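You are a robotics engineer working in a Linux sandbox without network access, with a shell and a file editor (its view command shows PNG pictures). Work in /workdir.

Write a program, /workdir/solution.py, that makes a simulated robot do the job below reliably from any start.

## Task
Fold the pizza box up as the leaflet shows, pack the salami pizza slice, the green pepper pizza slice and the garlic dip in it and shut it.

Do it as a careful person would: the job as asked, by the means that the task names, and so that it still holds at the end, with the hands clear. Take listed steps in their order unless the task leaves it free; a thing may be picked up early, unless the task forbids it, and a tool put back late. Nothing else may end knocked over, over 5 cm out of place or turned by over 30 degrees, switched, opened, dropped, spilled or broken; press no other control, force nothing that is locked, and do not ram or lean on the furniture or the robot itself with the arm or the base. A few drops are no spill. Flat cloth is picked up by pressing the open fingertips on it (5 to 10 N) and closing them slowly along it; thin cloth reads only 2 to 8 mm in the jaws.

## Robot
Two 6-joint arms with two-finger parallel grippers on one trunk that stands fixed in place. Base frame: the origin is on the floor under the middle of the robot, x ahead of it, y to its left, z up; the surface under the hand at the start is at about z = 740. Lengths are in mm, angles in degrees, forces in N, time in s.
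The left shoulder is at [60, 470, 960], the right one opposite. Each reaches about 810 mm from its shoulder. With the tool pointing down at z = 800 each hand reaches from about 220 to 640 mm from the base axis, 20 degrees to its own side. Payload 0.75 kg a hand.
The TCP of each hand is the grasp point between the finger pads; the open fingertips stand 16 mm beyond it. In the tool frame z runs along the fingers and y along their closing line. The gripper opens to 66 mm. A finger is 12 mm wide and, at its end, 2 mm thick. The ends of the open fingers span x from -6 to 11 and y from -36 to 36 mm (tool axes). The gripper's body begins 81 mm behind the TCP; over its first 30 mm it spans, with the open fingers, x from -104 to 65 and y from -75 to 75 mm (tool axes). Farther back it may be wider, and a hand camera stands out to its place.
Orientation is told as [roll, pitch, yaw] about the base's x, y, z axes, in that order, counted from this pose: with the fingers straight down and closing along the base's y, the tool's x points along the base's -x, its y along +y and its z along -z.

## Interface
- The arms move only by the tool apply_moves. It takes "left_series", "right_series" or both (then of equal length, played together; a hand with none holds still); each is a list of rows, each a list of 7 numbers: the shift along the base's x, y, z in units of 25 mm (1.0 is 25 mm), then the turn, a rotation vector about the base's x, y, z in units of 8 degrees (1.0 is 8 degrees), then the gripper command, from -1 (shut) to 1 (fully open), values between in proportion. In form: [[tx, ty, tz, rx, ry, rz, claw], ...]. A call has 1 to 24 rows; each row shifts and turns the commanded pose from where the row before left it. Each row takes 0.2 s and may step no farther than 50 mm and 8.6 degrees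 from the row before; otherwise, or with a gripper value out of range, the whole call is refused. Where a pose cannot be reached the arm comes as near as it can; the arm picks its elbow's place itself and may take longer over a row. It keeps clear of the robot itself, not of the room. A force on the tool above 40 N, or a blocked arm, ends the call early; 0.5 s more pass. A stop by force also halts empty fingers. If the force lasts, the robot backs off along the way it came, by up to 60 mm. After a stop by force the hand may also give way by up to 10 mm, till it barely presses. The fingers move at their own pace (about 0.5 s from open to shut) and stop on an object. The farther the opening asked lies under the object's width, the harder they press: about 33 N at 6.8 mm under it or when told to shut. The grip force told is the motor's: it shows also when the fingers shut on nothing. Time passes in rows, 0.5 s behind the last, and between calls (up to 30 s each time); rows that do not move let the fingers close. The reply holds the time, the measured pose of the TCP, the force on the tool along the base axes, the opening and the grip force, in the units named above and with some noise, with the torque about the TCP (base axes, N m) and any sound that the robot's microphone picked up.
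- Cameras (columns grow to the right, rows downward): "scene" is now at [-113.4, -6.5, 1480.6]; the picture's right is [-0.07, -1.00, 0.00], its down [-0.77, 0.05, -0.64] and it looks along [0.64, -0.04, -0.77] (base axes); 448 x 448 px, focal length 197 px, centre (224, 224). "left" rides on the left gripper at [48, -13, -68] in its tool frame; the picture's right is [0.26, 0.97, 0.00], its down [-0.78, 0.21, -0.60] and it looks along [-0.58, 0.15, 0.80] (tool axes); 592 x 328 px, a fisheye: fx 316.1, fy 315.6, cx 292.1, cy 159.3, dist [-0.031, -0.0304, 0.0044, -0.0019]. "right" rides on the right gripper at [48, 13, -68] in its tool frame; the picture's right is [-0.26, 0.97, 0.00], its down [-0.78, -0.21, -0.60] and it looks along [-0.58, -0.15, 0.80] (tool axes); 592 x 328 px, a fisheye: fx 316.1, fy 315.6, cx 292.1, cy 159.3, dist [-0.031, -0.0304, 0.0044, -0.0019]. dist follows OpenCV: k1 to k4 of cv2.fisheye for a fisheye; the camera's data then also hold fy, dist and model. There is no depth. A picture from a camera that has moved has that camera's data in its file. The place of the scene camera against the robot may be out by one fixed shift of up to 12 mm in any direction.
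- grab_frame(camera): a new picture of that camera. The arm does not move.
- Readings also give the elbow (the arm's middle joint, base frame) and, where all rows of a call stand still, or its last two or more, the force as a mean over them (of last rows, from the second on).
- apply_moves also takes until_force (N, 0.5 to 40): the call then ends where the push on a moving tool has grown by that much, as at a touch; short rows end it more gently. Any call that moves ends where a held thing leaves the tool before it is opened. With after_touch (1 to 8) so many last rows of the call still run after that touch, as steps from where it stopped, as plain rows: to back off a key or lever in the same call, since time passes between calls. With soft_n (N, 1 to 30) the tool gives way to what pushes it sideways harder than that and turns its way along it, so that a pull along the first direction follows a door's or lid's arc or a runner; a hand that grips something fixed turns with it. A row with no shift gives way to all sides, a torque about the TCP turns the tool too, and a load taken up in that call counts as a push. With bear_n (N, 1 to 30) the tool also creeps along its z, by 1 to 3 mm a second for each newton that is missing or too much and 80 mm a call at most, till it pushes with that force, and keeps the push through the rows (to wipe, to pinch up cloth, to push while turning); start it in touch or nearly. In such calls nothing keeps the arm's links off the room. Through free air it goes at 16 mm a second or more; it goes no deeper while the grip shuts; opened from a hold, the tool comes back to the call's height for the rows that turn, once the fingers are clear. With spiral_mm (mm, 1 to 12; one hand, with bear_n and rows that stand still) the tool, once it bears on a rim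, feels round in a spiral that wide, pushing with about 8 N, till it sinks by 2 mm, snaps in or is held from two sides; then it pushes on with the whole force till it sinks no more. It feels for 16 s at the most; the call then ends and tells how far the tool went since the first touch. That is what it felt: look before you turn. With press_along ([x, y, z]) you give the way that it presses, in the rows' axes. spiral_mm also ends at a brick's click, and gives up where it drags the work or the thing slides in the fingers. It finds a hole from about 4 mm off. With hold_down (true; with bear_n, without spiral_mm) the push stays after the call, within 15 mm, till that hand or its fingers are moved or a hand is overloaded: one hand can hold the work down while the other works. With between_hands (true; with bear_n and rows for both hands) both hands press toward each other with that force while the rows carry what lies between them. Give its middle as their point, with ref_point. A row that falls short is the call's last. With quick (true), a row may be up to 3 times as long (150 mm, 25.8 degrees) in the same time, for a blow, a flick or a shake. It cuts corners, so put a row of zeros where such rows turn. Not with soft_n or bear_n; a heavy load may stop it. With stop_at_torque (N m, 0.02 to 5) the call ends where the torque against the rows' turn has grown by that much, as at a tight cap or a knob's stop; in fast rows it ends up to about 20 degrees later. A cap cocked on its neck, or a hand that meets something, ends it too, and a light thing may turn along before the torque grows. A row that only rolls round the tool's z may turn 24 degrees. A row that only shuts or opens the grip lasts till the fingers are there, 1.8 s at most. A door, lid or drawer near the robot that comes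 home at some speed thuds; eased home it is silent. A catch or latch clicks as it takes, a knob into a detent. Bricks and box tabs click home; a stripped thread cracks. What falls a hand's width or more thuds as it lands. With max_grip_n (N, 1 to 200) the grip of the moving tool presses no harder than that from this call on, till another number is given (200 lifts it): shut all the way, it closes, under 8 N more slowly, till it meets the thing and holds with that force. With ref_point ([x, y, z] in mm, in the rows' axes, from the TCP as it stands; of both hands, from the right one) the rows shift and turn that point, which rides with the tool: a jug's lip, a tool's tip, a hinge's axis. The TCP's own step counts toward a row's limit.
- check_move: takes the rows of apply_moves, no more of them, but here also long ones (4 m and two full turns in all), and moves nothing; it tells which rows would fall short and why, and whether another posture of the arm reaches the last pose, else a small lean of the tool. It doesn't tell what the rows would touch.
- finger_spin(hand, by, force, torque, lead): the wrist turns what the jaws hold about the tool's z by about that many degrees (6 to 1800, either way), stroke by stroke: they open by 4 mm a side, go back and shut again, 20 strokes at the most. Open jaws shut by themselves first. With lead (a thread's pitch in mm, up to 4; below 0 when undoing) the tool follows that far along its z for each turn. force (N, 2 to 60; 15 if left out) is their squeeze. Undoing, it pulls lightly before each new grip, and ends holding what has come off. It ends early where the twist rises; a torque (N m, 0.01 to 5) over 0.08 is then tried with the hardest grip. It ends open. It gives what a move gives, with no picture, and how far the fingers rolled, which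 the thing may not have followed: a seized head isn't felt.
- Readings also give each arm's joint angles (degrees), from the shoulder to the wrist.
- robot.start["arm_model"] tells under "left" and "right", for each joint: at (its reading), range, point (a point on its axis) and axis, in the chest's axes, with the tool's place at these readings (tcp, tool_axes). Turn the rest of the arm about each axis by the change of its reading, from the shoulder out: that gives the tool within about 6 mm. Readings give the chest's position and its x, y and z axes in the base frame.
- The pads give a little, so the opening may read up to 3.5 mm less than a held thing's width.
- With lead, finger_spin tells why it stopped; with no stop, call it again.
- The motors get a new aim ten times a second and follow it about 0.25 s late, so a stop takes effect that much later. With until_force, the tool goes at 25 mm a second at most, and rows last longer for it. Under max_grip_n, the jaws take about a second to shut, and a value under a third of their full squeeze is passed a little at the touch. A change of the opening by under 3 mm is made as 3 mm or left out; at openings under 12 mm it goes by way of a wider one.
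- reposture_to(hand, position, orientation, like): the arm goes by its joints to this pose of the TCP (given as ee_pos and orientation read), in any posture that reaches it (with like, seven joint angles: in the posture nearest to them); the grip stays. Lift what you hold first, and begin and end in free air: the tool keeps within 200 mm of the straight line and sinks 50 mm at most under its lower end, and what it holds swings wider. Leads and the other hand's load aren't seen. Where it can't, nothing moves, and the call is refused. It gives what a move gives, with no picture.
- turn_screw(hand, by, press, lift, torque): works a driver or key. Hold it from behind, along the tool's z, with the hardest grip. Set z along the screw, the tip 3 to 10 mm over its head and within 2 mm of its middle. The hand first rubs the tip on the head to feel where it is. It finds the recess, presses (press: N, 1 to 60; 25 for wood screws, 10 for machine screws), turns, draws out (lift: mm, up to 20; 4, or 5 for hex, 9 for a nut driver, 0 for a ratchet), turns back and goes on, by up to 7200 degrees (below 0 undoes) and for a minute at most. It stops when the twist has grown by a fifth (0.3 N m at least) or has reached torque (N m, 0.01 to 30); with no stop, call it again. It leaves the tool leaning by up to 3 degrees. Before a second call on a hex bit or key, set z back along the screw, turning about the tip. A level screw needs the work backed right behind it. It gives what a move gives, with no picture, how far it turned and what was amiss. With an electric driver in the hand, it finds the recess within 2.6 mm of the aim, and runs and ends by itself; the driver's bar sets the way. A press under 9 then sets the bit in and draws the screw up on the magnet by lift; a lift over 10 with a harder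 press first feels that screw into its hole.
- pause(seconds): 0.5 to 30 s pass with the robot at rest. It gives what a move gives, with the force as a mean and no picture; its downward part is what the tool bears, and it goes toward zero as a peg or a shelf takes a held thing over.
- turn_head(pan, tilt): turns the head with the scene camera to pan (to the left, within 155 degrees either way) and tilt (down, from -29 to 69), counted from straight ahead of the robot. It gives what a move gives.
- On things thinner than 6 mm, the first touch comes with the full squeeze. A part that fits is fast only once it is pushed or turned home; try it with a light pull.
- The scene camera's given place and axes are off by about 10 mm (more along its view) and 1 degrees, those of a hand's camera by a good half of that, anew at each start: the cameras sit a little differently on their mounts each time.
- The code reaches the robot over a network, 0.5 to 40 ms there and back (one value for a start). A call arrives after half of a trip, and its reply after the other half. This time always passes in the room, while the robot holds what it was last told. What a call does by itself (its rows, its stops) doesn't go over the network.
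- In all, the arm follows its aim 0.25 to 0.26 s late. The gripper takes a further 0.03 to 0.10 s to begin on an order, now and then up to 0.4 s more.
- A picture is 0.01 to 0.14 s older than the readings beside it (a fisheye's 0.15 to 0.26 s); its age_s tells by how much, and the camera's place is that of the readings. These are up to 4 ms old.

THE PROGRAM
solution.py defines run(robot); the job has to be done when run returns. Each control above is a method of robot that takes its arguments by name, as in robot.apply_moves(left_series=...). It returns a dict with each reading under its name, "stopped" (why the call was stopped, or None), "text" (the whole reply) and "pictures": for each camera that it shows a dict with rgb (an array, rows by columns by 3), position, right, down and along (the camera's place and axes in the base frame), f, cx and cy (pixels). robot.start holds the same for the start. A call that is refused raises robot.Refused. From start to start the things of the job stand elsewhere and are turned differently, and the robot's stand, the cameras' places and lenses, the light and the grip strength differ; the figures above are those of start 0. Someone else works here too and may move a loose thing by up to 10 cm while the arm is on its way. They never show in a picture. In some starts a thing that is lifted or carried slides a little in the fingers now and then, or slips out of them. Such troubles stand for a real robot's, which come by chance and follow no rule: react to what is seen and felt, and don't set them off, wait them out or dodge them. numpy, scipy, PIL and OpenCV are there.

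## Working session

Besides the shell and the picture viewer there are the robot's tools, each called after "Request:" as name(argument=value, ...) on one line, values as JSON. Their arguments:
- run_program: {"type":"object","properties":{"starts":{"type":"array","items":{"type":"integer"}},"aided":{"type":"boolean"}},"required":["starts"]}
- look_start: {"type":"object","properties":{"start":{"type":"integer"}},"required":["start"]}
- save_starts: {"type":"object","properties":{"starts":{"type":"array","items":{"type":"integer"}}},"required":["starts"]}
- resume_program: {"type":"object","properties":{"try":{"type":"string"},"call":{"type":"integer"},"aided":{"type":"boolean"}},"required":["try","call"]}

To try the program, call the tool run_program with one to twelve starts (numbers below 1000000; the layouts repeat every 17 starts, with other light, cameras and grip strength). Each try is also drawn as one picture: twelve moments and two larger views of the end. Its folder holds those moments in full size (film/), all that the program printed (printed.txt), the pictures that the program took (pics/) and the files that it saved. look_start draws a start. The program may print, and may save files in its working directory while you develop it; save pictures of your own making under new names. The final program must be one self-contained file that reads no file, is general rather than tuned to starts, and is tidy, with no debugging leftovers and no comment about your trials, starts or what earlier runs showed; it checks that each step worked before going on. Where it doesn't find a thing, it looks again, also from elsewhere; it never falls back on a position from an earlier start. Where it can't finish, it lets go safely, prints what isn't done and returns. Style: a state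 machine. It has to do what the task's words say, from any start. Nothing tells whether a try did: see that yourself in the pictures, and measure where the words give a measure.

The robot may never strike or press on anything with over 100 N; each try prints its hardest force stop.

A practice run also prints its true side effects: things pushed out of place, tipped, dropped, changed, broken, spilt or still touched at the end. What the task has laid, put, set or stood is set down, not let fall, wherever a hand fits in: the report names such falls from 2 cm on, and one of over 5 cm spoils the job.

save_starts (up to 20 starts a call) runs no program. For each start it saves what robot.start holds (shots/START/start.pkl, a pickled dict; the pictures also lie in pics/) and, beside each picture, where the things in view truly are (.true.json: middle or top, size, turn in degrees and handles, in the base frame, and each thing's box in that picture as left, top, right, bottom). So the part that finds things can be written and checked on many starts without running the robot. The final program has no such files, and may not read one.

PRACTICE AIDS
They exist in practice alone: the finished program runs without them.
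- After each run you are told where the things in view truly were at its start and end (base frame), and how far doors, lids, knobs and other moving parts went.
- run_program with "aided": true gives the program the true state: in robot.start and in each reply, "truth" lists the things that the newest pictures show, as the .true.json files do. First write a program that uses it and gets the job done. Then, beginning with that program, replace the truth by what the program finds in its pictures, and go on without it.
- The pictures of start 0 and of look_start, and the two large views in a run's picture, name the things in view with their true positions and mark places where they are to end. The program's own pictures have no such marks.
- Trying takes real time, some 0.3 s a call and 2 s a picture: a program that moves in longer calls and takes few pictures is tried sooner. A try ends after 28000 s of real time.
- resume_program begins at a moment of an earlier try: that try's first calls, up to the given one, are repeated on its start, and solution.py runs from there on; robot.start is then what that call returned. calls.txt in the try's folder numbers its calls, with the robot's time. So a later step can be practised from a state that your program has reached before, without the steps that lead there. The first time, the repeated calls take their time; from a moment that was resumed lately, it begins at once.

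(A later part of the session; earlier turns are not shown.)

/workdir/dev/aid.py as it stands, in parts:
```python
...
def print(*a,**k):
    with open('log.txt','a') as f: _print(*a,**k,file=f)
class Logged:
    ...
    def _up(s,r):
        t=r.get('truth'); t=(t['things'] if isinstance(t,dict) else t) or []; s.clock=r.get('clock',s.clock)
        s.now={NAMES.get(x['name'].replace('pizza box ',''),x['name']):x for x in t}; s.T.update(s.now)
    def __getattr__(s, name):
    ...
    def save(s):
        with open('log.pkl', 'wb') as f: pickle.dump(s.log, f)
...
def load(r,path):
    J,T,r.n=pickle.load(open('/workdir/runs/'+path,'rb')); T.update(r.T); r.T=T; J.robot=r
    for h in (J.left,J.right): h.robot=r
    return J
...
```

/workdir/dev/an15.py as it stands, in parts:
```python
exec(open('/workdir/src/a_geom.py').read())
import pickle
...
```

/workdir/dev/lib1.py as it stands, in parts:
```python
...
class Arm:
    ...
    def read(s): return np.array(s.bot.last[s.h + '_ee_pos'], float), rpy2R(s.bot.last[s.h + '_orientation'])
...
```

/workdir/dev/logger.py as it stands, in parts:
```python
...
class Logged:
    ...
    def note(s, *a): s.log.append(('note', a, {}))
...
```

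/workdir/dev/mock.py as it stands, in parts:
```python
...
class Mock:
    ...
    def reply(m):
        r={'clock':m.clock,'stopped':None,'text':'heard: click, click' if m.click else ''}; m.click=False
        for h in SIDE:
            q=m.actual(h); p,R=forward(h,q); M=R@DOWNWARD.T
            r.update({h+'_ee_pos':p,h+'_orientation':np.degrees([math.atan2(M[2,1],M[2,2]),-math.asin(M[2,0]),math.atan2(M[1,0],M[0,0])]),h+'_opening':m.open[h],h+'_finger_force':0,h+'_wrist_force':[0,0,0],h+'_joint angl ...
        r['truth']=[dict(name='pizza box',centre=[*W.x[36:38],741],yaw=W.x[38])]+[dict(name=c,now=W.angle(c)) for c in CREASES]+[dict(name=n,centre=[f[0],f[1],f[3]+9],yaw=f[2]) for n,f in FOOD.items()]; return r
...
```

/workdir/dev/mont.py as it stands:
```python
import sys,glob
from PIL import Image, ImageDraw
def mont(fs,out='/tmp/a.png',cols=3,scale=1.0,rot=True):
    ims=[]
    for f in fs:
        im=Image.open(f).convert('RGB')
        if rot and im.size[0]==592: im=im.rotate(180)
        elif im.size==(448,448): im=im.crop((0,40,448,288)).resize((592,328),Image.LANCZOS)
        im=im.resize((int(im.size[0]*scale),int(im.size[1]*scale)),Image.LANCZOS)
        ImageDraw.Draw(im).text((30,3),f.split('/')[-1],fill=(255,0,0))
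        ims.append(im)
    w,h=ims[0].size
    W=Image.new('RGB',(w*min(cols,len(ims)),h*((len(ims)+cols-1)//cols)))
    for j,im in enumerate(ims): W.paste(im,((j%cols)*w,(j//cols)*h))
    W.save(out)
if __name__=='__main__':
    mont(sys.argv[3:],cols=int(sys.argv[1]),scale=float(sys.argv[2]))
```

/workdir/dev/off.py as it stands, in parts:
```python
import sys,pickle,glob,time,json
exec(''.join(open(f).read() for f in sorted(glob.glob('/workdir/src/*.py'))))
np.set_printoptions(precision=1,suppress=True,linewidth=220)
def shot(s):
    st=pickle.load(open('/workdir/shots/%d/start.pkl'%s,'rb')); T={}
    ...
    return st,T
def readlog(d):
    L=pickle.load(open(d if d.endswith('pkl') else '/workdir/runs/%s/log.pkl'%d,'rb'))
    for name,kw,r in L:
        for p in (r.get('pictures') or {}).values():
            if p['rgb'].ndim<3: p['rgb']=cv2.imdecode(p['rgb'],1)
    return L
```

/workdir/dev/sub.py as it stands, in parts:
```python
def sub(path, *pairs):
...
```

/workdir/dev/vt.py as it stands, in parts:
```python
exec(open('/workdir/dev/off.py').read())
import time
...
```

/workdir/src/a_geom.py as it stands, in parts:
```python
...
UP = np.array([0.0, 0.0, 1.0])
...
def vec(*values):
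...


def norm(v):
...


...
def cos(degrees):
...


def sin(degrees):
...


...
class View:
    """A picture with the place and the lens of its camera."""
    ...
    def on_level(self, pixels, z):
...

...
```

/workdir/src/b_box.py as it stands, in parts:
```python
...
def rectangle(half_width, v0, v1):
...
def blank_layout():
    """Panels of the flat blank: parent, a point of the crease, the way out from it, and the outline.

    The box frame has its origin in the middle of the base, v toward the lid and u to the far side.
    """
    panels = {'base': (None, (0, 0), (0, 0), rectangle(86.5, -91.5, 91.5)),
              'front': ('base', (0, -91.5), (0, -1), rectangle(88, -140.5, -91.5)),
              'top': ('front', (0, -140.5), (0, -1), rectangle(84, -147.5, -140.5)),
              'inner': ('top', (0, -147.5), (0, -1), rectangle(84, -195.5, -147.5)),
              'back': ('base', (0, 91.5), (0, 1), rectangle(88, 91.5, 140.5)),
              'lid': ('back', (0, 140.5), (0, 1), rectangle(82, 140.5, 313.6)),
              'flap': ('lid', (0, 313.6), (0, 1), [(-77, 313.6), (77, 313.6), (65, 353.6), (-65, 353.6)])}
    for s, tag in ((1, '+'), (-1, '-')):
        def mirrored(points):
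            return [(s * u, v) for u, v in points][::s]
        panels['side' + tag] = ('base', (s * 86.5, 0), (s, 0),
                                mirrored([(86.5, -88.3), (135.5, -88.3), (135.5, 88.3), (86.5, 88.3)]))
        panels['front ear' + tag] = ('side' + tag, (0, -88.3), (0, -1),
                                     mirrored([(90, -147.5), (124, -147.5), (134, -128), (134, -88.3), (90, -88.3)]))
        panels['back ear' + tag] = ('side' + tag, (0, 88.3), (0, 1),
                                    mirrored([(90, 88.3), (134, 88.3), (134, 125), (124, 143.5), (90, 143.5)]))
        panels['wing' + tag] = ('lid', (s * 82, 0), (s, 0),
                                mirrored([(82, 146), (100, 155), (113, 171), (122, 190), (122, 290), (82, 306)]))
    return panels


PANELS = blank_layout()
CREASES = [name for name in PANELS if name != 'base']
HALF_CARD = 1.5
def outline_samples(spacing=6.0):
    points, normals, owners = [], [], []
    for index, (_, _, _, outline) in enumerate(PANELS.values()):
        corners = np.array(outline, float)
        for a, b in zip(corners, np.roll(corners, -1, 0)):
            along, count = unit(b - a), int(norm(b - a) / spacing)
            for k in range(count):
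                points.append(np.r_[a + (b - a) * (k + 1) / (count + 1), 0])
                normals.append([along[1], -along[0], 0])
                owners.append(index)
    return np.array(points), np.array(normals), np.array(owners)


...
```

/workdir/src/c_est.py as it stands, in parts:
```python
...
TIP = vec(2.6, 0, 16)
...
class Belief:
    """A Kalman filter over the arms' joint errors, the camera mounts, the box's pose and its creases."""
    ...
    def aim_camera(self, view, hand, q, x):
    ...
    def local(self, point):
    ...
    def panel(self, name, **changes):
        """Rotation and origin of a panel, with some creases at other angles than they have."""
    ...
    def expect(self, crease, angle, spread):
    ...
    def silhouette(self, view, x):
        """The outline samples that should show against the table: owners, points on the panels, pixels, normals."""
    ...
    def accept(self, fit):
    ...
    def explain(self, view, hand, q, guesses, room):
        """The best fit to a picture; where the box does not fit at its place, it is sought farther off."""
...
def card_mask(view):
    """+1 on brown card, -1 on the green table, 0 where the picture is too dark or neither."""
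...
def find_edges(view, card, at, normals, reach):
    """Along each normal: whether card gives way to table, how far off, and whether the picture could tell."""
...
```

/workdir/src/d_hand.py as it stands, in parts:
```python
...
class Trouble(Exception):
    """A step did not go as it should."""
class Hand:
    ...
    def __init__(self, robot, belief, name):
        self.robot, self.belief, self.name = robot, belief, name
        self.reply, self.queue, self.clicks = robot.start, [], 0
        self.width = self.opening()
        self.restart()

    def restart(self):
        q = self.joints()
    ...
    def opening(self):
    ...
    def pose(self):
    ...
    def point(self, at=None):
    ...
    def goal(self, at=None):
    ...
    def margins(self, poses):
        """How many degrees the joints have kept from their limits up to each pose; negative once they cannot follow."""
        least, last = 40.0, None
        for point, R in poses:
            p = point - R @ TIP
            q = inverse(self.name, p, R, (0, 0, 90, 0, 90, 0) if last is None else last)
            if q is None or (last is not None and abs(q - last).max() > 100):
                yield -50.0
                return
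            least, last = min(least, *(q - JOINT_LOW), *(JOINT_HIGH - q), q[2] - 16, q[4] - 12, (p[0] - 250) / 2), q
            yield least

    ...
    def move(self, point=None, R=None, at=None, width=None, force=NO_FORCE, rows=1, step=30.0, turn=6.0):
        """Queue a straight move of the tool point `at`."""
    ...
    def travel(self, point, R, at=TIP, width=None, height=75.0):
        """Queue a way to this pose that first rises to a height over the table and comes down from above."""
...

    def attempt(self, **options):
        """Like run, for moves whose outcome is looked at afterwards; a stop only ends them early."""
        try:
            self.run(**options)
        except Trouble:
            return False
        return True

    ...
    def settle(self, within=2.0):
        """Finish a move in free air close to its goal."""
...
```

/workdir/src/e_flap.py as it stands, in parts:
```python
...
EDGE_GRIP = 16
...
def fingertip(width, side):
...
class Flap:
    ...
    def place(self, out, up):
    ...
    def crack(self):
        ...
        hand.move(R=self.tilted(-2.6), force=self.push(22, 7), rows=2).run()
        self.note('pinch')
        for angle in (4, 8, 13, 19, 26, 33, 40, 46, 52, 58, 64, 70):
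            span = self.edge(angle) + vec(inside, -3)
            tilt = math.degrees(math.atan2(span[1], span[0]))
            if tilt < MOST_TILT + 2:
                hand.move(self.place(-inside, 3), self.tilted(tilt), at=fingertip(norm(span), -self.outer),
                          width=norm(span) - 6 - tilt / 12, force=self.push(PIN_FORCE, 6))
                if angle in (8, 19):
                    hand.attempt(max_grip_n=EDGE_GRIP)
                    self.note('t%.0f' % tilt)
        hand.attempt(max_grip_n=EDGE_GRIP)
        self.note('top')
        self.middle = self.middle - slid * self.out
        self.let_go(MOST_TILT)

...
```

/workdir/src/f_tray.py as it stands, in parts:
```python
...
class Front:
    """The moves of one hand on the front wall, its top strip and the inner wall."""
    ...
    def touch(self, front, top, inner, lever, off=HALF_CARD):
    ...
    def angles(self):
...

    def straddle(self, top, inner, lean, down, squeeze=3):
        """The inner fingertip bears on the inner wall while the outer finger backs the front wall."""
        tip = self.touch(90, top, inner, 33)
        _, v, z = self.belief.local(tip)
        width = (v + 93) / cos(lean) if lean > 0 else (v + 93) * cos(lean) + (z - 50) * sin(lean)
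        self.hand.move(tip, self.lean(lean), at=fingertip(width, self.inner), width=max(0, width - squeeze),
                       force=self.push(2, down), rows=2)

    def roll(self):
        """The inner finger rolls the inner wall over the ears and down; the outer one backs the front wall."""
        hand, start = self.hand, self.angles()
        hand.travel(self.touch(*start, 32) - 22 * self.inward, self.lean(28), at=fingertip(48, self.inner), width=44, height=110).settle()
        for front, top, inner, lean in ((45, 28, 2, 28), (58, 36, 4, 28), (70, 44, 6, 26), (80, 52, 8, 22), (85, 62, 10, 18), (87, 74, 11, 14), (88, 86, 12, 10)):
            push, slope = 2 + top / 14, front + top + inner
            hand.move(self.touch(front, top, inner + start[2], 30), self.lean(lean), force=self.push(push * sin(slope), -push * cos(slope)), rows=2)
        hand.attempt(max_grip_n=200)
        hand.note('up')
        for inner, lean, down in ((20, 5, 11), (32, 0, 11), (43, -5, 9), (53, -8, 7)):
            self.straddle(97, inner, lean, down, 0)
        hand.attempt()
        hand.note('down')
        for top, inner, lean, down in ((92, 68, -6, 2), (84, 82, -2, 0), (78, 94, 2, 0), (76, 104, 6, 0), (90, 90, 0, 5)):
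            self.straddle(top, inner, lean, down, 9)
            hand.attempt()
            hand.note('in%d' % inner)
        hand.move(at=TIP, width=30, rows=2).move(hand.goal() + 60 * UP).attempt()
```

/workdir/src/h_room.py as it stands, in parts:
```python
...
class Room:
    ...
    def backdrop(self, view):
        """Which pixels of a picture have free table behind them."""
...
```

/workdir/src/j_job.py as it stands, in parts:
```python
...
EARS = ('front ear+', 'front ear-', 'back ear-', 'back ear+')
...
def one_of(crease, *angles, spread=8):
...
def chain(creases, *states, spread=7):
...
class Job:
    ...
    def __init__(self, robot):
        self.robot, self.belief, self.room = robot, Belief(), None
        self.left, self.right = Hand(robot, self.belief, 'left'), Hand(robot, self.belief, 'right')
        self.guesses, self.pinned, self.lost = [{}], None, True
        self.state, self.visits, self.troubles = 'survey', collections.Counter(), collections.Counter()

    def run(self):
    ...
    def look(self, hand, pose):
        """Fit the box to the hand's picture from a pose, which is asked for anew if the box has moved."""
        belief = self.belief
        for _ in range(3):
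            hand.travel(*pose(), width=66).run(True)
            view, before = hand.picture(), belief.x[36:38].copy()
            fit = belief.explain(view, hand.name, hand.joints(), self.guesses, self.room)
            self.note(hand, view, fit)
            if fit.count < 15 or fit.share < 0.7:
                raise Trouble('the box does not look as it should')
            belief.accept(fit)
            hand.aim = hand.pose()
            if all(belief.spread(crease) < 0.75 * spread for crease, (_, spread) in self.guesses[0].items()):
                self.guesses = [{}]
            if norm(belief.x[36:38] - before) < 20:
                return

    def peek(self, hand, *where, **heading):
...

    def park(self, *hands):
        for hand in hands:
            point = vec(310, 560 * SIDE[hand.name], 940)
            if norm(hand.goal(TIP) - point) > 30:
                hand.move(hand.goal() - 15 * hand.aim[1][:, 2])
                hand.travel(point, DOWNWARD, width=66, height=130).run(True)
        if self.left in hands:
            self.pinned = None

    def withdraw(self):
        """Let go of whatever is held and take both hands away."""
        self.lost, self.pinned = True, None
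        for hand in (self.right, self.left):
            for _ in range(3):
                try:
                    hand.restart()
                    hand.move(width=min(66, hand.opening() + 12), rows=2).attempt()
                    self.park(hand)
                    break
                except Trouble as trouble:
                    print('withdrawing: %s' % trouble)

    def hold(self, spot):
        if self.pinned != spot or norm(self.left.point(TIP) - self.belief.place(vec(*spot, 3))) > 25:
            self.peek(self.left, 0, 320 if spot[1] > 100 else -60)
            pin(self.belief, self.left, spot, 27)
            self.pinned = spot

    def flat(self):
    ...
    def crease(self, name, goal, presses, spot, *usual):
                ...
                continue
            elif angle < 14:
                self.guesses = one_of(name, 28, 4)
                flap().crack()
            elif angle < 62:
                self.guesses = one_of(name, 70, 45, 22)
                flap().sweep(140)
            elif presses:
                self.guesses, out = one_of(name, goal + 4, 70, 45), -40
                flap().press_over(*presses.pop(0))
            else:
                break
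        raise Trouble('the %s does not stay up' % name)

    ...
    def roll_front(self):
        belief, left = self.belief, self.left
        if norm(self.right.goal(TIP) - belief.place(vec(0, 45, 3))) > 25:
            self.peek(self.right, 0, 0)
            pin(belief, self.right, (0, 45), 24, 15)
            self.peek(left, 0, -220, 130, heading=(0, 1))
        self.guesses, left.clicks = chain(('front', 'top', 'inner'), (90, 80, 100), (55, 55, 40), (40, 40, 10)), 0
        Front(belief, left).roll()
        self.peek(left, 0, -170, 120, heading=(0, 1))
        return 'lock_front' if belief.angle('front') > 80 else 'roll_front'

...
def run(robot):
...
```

```bash
cd /workdir; python3 - <<'E'
import pickle
L=pickle.load(open('runs/058_start19/log.pkl','rb'))
for name,kw,r in L:
    if r.get('n') in (70,100,126,127,128,159,197): print(r['n'],r['left_wrist_force'],r['left_ee_pos'],r['stopped'])
E
for s in 17 19 25 40; do grep " in104\| in90" runs/058_start$s/log.txt | cut -c1-90; done; sed -n '/crease side- CK/,/fold_ears CK/p' runs/058_start17/log.txt | grep look | cut -c1-100 | head -8;  sed -n '/fold_ears CK/,/raise_front CK/p' runs/058_start40/log.txt | grep look | cut -c1-130
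```

```text
70 [0.1, -0.6, 28.8] [388.2, -48.8, 765.2] None
100 [-0.3, -0.7, 27.4] [388.2, -48.7, 765.2] None
126 [0.1, -0.3, 29.5] [385.5, -49.5, 765.1] None
127 [-0.6, 0.6, 4.6] [384.1, -49.2, 766.0] stopped in row 6 (right hand): the held thing left the tool; the commanded pose is now the measured one
128 [0.2, -0.2, 4.2] [384.2, -49.4, 766.1] None
159 [0.7, -0.4, 0.1] [384.1, -49.7, 766.3] None
197 [7.4, -9.1, 21.5] [430.0, -57.9, 766.1] None
  #334 in104 p2,-80,19 F-9,8,-1 w9/33 440,-99,742 y162 t0 fr=90 to=71 in=109 si+=90 fe+=90
  #335 in90 p4,-80,18 F9,-8,9 w8/33 440,-98,741 y163 t0 fr=90 to=77 in=104 si+=90 fe+=90 b
  #320 in104 p1,-77,24 F-7,9,2 w9/28 376,-86,742 y173 t0 fr=90 to=73 in=108 si+=88 fe+=90 
  #321 in90 p2,-78,22 F6,-6,10 w8/28 376,-85,742 y173 t0 fr=90 to=79 in=101 si+=89 fe+=90 
  #312 in104 p3,-83,24 F-2,3,5 w9/32 365,-81,741 y175 t0 fr=90 to=69 in=111 si+=90 fe+=90 
  #313 in90 p3,-83,23 F9,-13,13 w8/33 365,-81,741 y175 t0 fr=90 to=76 in=104 si+=90 fe+=90
  #328 in104 p4,-84,21 F-1,1,5 w9/20 372,-80,741 y174 t0 fr=90 to=69 in=111 si+=90 fe+=90 
  #329 in90 p3,-84,20 F10,-13,14 w9/19 372,-80,741 y174 t0 fr=90 to=76 in=104 si+=90 fe+=9
 #109 look r n65 0.80 s1.6 at 422,-255,-8 off 2,-5,0.6 z0.2 fe+=0~0(-10) be+=-0~0(-11)
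 #123 look r n80 0.88 s0.9 at 493,-305,24 off 3,-5,0.8 z0.2 fe+=0~0(-10) be+=-0~0(-11)
 #126 look l n90 0.91 s1.7 at 490,-301,23 off 0,-1,0.2 z0.2 fe+=0~0(-10) be+=-0~0(-11)
 #131 look r n55 0.98 s0.9 at 491,-301,24 off 1,-0,0.6 z0.2 be+=-0~0(-11)
 #141 look r n49 0.98 s1.6 at 492,-300,24 off 0,-1,0.1 z0.2 be+=-0~0(-11) si-=21~2(21)
 #149 look r n51 1.00 s1.7 at 504,-294,25 off -0,-1,0.0 z0.2 be+=-0~0(-11) si-=31~2(32)
 #161 look r n45 0.94 s0.9 at 512,-290,25 off 3,-1,0.2 z0.2 be+=-0~0(-11) si-=67~1(70)
 #170 look r n55 0.96 s2.6 at 547,-265,33 off -1,-1,0.6 z0.2 be+=-0~0(-11) si-=70~1(70)
 #204 look l n73 0.91 s2.5 at 413,-277,-8 off -2,-1,-1.1 z0.2 
 #211 look r n63 0.81 s1.2 at 413,-277,-8 off -2,-1,-1.1 z0.1 fe+=-5~1(-4)
 #222 look r n58 0.78 s1.2 at 414,-277,-8 off -1,-1,-1.1 z0.2 fe+=97~2(94)
 #225 look r n38 0.83 s0.9 at 413,-276,-8 off -2,0,-0.8 z0.1 fe-=-1~1(-0)
 #236 look r n41 0.84 s0.4 at 413,-276,-8 off -2,-1,-0.8 z0.1 fe-=94~1(94)
 #240 look r n85 0.98 s0.6 at 412,-276,-8 off -3,-1,-0.8 z0.1 be-=1~2(-0)
 #252 look r n89 0.96 s0.8 at 413,-276,-8 off -2,-1,-0.7 z0.1 be-=94~1(94)
 #255 look r n71 0.99 s0.8 at 412,-277,-8 off -3,-2,-0.8 z0.1 be+=-3~1(-5)
 #265 look r n67 0.97 s0.5 at 411,-276,-8 off -4,-1,-0.9 z0.1 be+=93~1(93)
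```

```bash
cd /workdir; cat > dev/see.py <<'E'
exec(open('/workdir/dev/off.py').read())
import types,os
m=sys.modules['sol']=types.ModuleType('sol'); m.__dict__.update({k:v for k,v in globals().items() if isinstance(v,type)})
from PIL import Image
def replay(d,calls,draw=True):
    L=readlog(d); fs=[]
    J=pickle.load(open(sorted(glob.glob('/workdir/runs/%s/ck_*.pkl'%d),key=lambda f:int(f.split('_')[-1][:-4]))[-1],'rb'))[0]
    for i,(name,kw,r) in enumerate(L):
        if name=='note' and kw[0]=='belief' and L[i-1][2].get('n') in calls:
            g=L[i-1][2]; _,h,q,x,cov,mounts,guesses=kw; B=Belief(); B.x,B.cov,B.mounts=x.copy(),cov.copy(),mounts
            v=View(g['pictures'][h]); B.aim_camera(v,h,q,B.x); fit=B.explain(v,h,q,guesses,J.room); B.aim_camera(v,h,q,fit.x)
            own,_,at,nm=B.silhouette(v,fit.x); card=card_mask(v)*J.room.backdrop(v); found,miss,tell=find_edges(v,card,at,nm,3)
            b=g['truth'].get('pizza box'); print(g['n'],fit.count,'%.2f'%fit.share,fit.x[36:39],b and (b['centre'],b['yaw']),{c:round(a) for c,a in zip(CREASES,fit.x[40:]) if c in guesses[0]})
            im=v.rgb.copy()
            for p,f,ms,t in zip(at,found,miss,tell): cv2.circle(im,tuple((p-.5).round().astype(int)),2,(0,0,255) if f and abs(ms)<1.8 else (255,0,0) if t else (255,255,255),-1)
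            fs.append('/tmp/s%d.png'%g['n']); Image.fromarray(im).save(fs[-1])
    return fs
if __name__=='__main__':
    fs=[]
    for a in sys.argv[1:]:
        d,c=a.split(':'); fs+=replay(d.replace('_','_start'),[int(k) for k in c.split(',')])
    os.system('python3 /workdir/dev/mont.py %d 1 %s'%(min(3,len(fs)) if len(fs)!=4 else 2,' '.join(fs)))
E
python3 dev/see.py 058_40:222,236 058_17:240
```

```text
222 59 0.80 [ 413.6 -276.5   -8.1] ([415.0, -276.0, 742.0], -7.0) {'front ear+': 97}
236 41 0.84 [ 413.  -275.7   -7.8] ([415.0, -275.0, 742.0], -7.0) {'front ear-': 94}
240 16 0.80 [ 422.8 -292.2   -1. ] ([422.0, -290.0, 742.0], 0.0) {'front ear-': 0}
```

View /tmp/a.png

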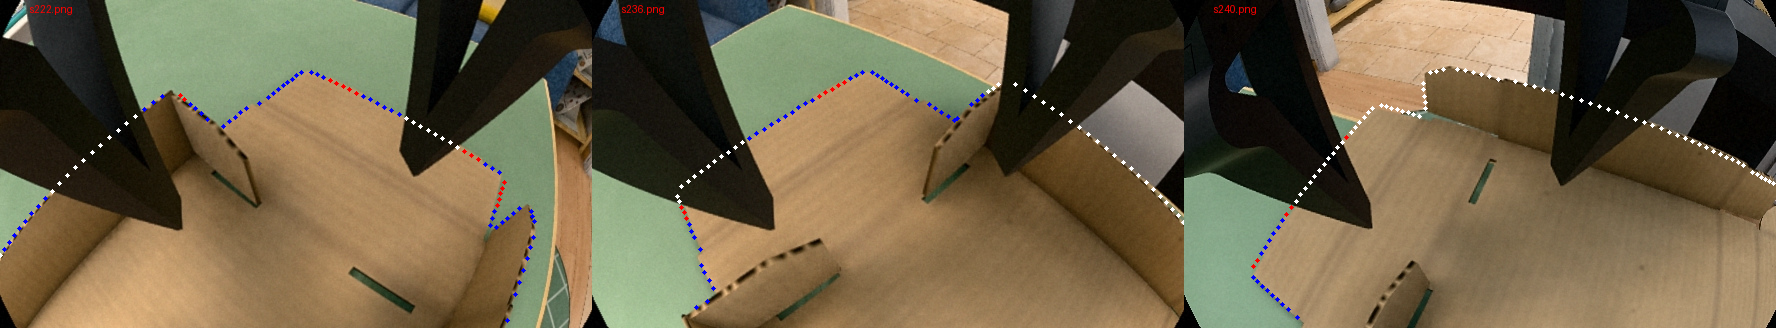

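```bash
cd /workdir; python3 - <<'E'
__name__='x'; exec(open('dev/see.py').read())
pts=[]
for d in ('058_start40','058_start32','058_start19','058_start46'):
    L=readlog(d); J=pickle.load(open(sorted(glob.glob('runs/%s/ck_*.pkl'%d))[-1],'rb'))[0]; I=[i for i,e in enumerate(L) if e[0]=='note' and e[1][0]=='belief']
    for i,j in zip(I,I[1:]):
        g=L[i-1][2]
        if g['n']>260: break
        _,h,q,x,cov,mounts,guesses=L[i][1]
        if not any('front ear' in k for k in guesses[0]) and g['n']>14: continue
        B=Belief(); B.x,B.cov,B.mounts=x.copy(),cov.copy(),mounts; v=View(g['pictures'][h]); B.aim_camera(v,h,q,B.x); fit=B.explain(v,h,q,guesses,J.room); B.accept(fit); B.aim_camera(v,h,q,B.x)
        own,loc,at,nm=B.silhouette(v,B.x); f,miss,t=find_edges(v,card_mask(v),at,nm,9)
        for o,l,a,n,ff,ms in zip(own,loc,at,nm,f,miss):
            if ff and o in(1,2,3): P=B.local(v.on_level(a+n*ms,B.x[39]+1.5+l[2])); pts.append((abs(l[0]),l[1],abs(P[0]),P[1]))
pts=np.array(pts)
for k in sorted(set((round(a),round(b)) for a,b in pts[:,:2]),key=lambda k:(k[1],k[0])):
    s=pts[(pts[:,0].round()==k[0])&(pts[:,1].round()==k[1])]; print(k,len(s),np.median(s[:,2:],0),end='; ')
E
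```

```text
(3, -196) 31 [   2.9 -195.4]; (9, -196) 28 [   8.7 -195.4]; (14, -196) 30 [  14.4 -195.3]; (20, -196) 26 [  20.2 -195.4]; (26, -196) 25 [  26.  -195.2]; (32, -196) 26 [  32.2 -197.2]; (38, -196) 27 [  38.2 -198.2]; (43, -196) 27 [  44.1 -198.2]; (49, -196) 31 [  49.7 -198.2]; (55, -196) 30 [  55.5 -198.2]; (61, -196) 32 [  61.2 -198.2]; (67, -196) 32 [  66.6 -195.4]; (72, -196) 31 [  72.3 -195.2]; (78, -196) 31 [  78.1 -195.2]; (84, -190) 31 [  82.  -189.2]; (84, -185) 32 [  82.4 -184.1]; (84, -180) 33 [  82.6 -178.9]; (84, -174) 34 [  82.8 -173.7]; (84, -169) 37 [  83.  -168.5]; (84, -164) 37 [  83.3 -163.2]; (84, -158) 40 [  83.5 -158. ]; (84, -153) 40 [  83.8 -152.7]; (84, -144) 25 [  83.9 -144. ]; (88, -135) 17 [  88.2 -135.1]; (88, -130) 17 [  88.3 -129.7]; (88, -124) 16 [  88.3 -124.2]; (88, -119) 16 [  88.2 -118.7]; (88, -113) 13 [  88.2 -113.3]; (88, -108) 1 [  88.5 -107.9]; (88, -102) 1 [  87.6 -102.3]; (88, -97) 1 [ 87.5 -96.9]; 
```

```bash
cd /workdir; python3 - <<'E'
exec(open('dev/sub.py').read())
sub('src/a_geom.py',
"'inner': ('top', (0, -147.5), (0, -1), rectangle(84, -195.5, -147.5)),","'inner': ('top', (0, -147.5), (0, -1), [(-82, -195.3), (82, -195.3), (84, -147.5), (-84, -147.5)]),",
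"""                points.append(np.r_[a + (b - a) * (k + 1) / (count + 1), 0])
""","""                u, v = a + (b - a) * (k + 1) / (count + 1)
                on_tab = v < -195 and 31 < abs(u) < 64
                points.append([u, v - 3 * on_tab, 0])
""")
sub('src/d_hand.py',
"        self.reply, self.queue, self.clicks = robot.start, [], 0\n","        self.reply, self.queue, self.clicks, self.partner = robot.start, [], 0, None\n",
"""                self.restart()
                raise Trouble(self.reply['stopped'])""","""                self.restart()
                self.partner.press_again(self.reply)
                raise Trouble(self.reply['stopped'])""",
"""    def attempt(self, **options):""","""    def press_again(self, reply):
        \"\"\"A stop of either hand takes the load off both.\"\"\"
        point, R, at, force, self.reply = self.goal(), self.aim[1], self.at, self.force, reply
        self.restart()
        if force.any():
            self.move(point, R, at, force=force, rows=2).attempt()

    def presses_at(self, point):
        return self.force.any() and norm(self.point() - point) < 25

    def attempt(self, **options):""",
"(p[0] - 250) / 2","(p[0] - 245) / 2")
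sub('src/e_flap.py',
"""                if angle in (8, 19):
                    hand.attempt(max_grip_n=EDGE_GRIP)
                    self.note('t%.0f' % tilt)
""","""            if angle == 4:
                hand.attempt(max_grip_n=EDGE_GRIP)
                self.note('t%.0f' % tilt)
""")
sub('src/f_tray.py',
"""    def straddle(self, top, inner, lean, down, squeeze=3):
        \"\"\"The inner fingertip bears on the inner wall while the outer finger backs the front wall.\"\"\"
        tip = self.touch(90, top, inner, 33)
""","""    def straddle(self, top, inner, lean, down, squeeze, lever=33):
        \"\"\"The inner fingertip bears on the inner wall while the outer finger backs the front wall.\"\"\"
        tip = self.touch(90, top, inner, lever)
""")
s=open('src/f_tray.py').read()
s=s[:s.index("    def roll(self):")]+'''    def roll_over(self):
        """The inner finger rolls the inner wall over the ears, and the front wall follows it up."""
        hand, start = self.hand, self.angles()
        hand.travel(self.touch(*start, 32) - 22 * self.inward, self.lean(28), at=fingertip(48, self.inner), width=44,
                    height=110).settle()
        for front, top, inner, lean in ((45, 28, 2, 28), (58, 36, 4, 28), (70, 44, 6, 26), (80, 52, 8, 22), (85, 62, 10, 18),
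                                        (87, 74, 11, 14), (88, 86, 12, 10)):
            push, slope = 2 + top / 14, front + top + inner
            hand.move(self.touch(front, top, inner + start[2], 30), self.lean(lean), rows=2,
                      force=self.push(push * sin(slope), -push * cos(slope)))
        hand.attempt(max_grip_n=200)
        hand.note('up')
        for inner, lean, down in ((20, 5, 11), (32, 0, 11), (43, -5, 9), (53, -8, 7)):
            self.straddle(97, inner, lean, down, 0)
        hand.attempt()
        hand.note('down')

    def roll_again(self):
        """A wall that has sprung open is stood up by the outer finger before the inner one comes down on it."""
        hand, (start, top, inner) = self.hand, self.angles()

        def outside(front, off=HALF_CARD):
            turn, origin = self.belief.panel('front', front=front)
            return origin + turn @ vec(0, -128, -off)

        hand.travel(outside(start) - 18 * self.inward, self.lean(38), at=fingertip(66, -self.inner), width=66, height=110).settle(4)
        for front in np.linspace(start, 90, 6):
            hand.move(outside(front), force=self.push(front / 20, 0))
        for top, lean, down in ((top, 22, 0), (65, 14, 5), (77, 6, 9), (88, -2, 11), (97, -8, 9)):
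            self.straddle(top, max(inner, 53), lean, down, 0)
        hand.attempt(max_grip_n=200)
        hand.note('again')

    def tuck(self):
        """Squeeze the inner wall against the front wall; where its tabs jam on the base, grip lower. Tells if it is home."""
        hand = self.hand
        for top, inner, lean, down in ((92, 68, -6, 2), (84, 82, -2, 0), (78, 94, 2, 0), (76, 104, 6, 0)):
            self.straddle(top, inner, lean, down, 9)
            hand.attempt()
            hand.note('in%d' % inner)
        for lever in (41, 43, 41, 38):
            if hand.opening() > 10:
                self.straddle(74, 98, -5, 0, -5, lever)
                hand.move(force=hand.force).attempt()
                for top, inner, lean in ((74, 98, -5), (72, 104, 2), (70, 110, 7)):
                    self.straddle(top, inner, lean, -2, 15, lever)
                hand.attempt()
                hand.note('low%d' % lever)
        self.straddle(90, 90, 0, 5, 9, 52 - self.belief.local(hand.goal())[2])
        hand.attempt()
        hand.note('home')
        home = hand.opening() <= 10
        hand.move(at=TIP, width=30 if home else 50, rows=2).move(hand.goal() + 70 * UP).attempt()
        return home
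'''
open('src/f_tray.py','w').write(s)
sub('src/j_job.py',
"        self.guesses, self.pinned, self.lost = [{}], None, True\n","        self.left.partner, self.right.partner = self.right, self.left\n        self.guesses, self.lost = [{}], True\n",
"        if self.left in hands:\n            self.pinned = None\n","",
"self.lost, self.pinned = True, None","self.lost = True",
"        if self.pinned != spot or norm(self.left.point(TIP) - self.belief.place(vec(*spot, 3))) > 25:","        if not self.left.presses_at(self.belief.place(vec(*spot, 3))):",
"            self.pinned = spot\n","",
"""            hand.travel(*pose(), width=66).run(True)
            view, before""","""            self.go(hand, *pose())
            view, before""",
"if fit.count < 15 or fit.share < 0.7:","if fit.count < 10 or fit.share < 0.7:",
"""    def park(self, *hands):""","""    def go(self, hand, point, R):
        \"\"\"Bring an open hand to a pose; the other one makes way, unless it is holding the box.\"\"\"
        if not hand.partner.force.any() and norm((hand.partner.goal(TIP) - point)[:2]) < 350:
            self.park(hand.partner)
        if hand.force.any():
            hand.move(hand.goal() - 25 * hand.aim[1][:, 2], rows=2)
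        hand.travel(point, R, width=66).run(True)

    def park(self, *hands):""",
"""                self.guesses, out = one_of(name, goal + 4, 70, 45), -40
""","""                self.guesses, out = one_of(name, goal + 4, 70, 45), -40
                for ear in (ear for ear in EARS if PANELS[ear][0] == name):
                    self.belief.expect(ear, -6, 5)
""",
"""        if norm(self.right.goal(TIP) - belief.place(vec(0, 45, 3))) > 25:
""","""        if not self.right.presses_at(belief.place(vec(0, 45, 3))):
""",
"""        self.guesses, left.clicks = chain(('front', 'top', 'inner'), (90, 80, 100), (55, 55, 40), (40, 40, 10)), 0
        Front(belief, left).roll()
        self.peek(left, 0, -170, 120, heading=(0, 1))
""","""        self.guesses, left.clicks = chain(('front', 'top', 'inner'), (90, 80, 100), (51, 54, 48), (40, 40, 10)), 0
        front = Front(belief, left)
        if front.angles().sum() < 110:
            front.roll_over()
        else:
            front.roll_again()
        front.tuck()
        self.peek(left, 0, -170, 120, heading=(0, 1))
""")
sub('src/f_tray.py',""" grip lower. Tells if it is home.""",""" grip lower.""","""        home = hand.opening() <= 10
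        hand.move(at=TIP, width=30 if home else 50, rows=2).move(hand.goal() + 70 * UP).attempt()
        return home
""","""        hand.move(at=TIP, width=30, rows=2).move(hand.goal() + 70 * UP).attempt()
""")
E
python3 - <<'E'
exec(open('/workdir/dev/off.py').read())
from PIL import Image
keep=[]
for s in (17,19,25,32,40,46):
    L=readlog('058_start%d'%s); T={}
    for i,(name,kw,r) in enumerate(L[1:],1):
        T.update(r.get('truth') or {})
        if name=='note' and kw[0]=='food': keep.append((s,kw[1],kw[2],kw[3],L[i-1][2]['pictures']['left'],{k:T[k] for k in ('salami pizza slice','green pepper pizza slice','garlic dip')}))
pickle.dump(keep,open('/workdir/dev/food.pkl','wb'))
for k,e in enumerate(keep): Image.fromarray(e[4]['rgb']).save('/tmp/f%02d.png'%k)
print(len(keep))
E
python3 dev/mont.py 4 0.62 /tmp/f[012][0-9].png
```

```text
24Traceback (most recent call last):
  File "<stdin>", line 2, in <module>
  File "<string>", line 4, in sub
AssertionError: ('/workdir/src/a_geom.py', "'inner': ('top', (0, -147.5), (0, -1), rectangle(84, -195.5, -147.5)),")
```

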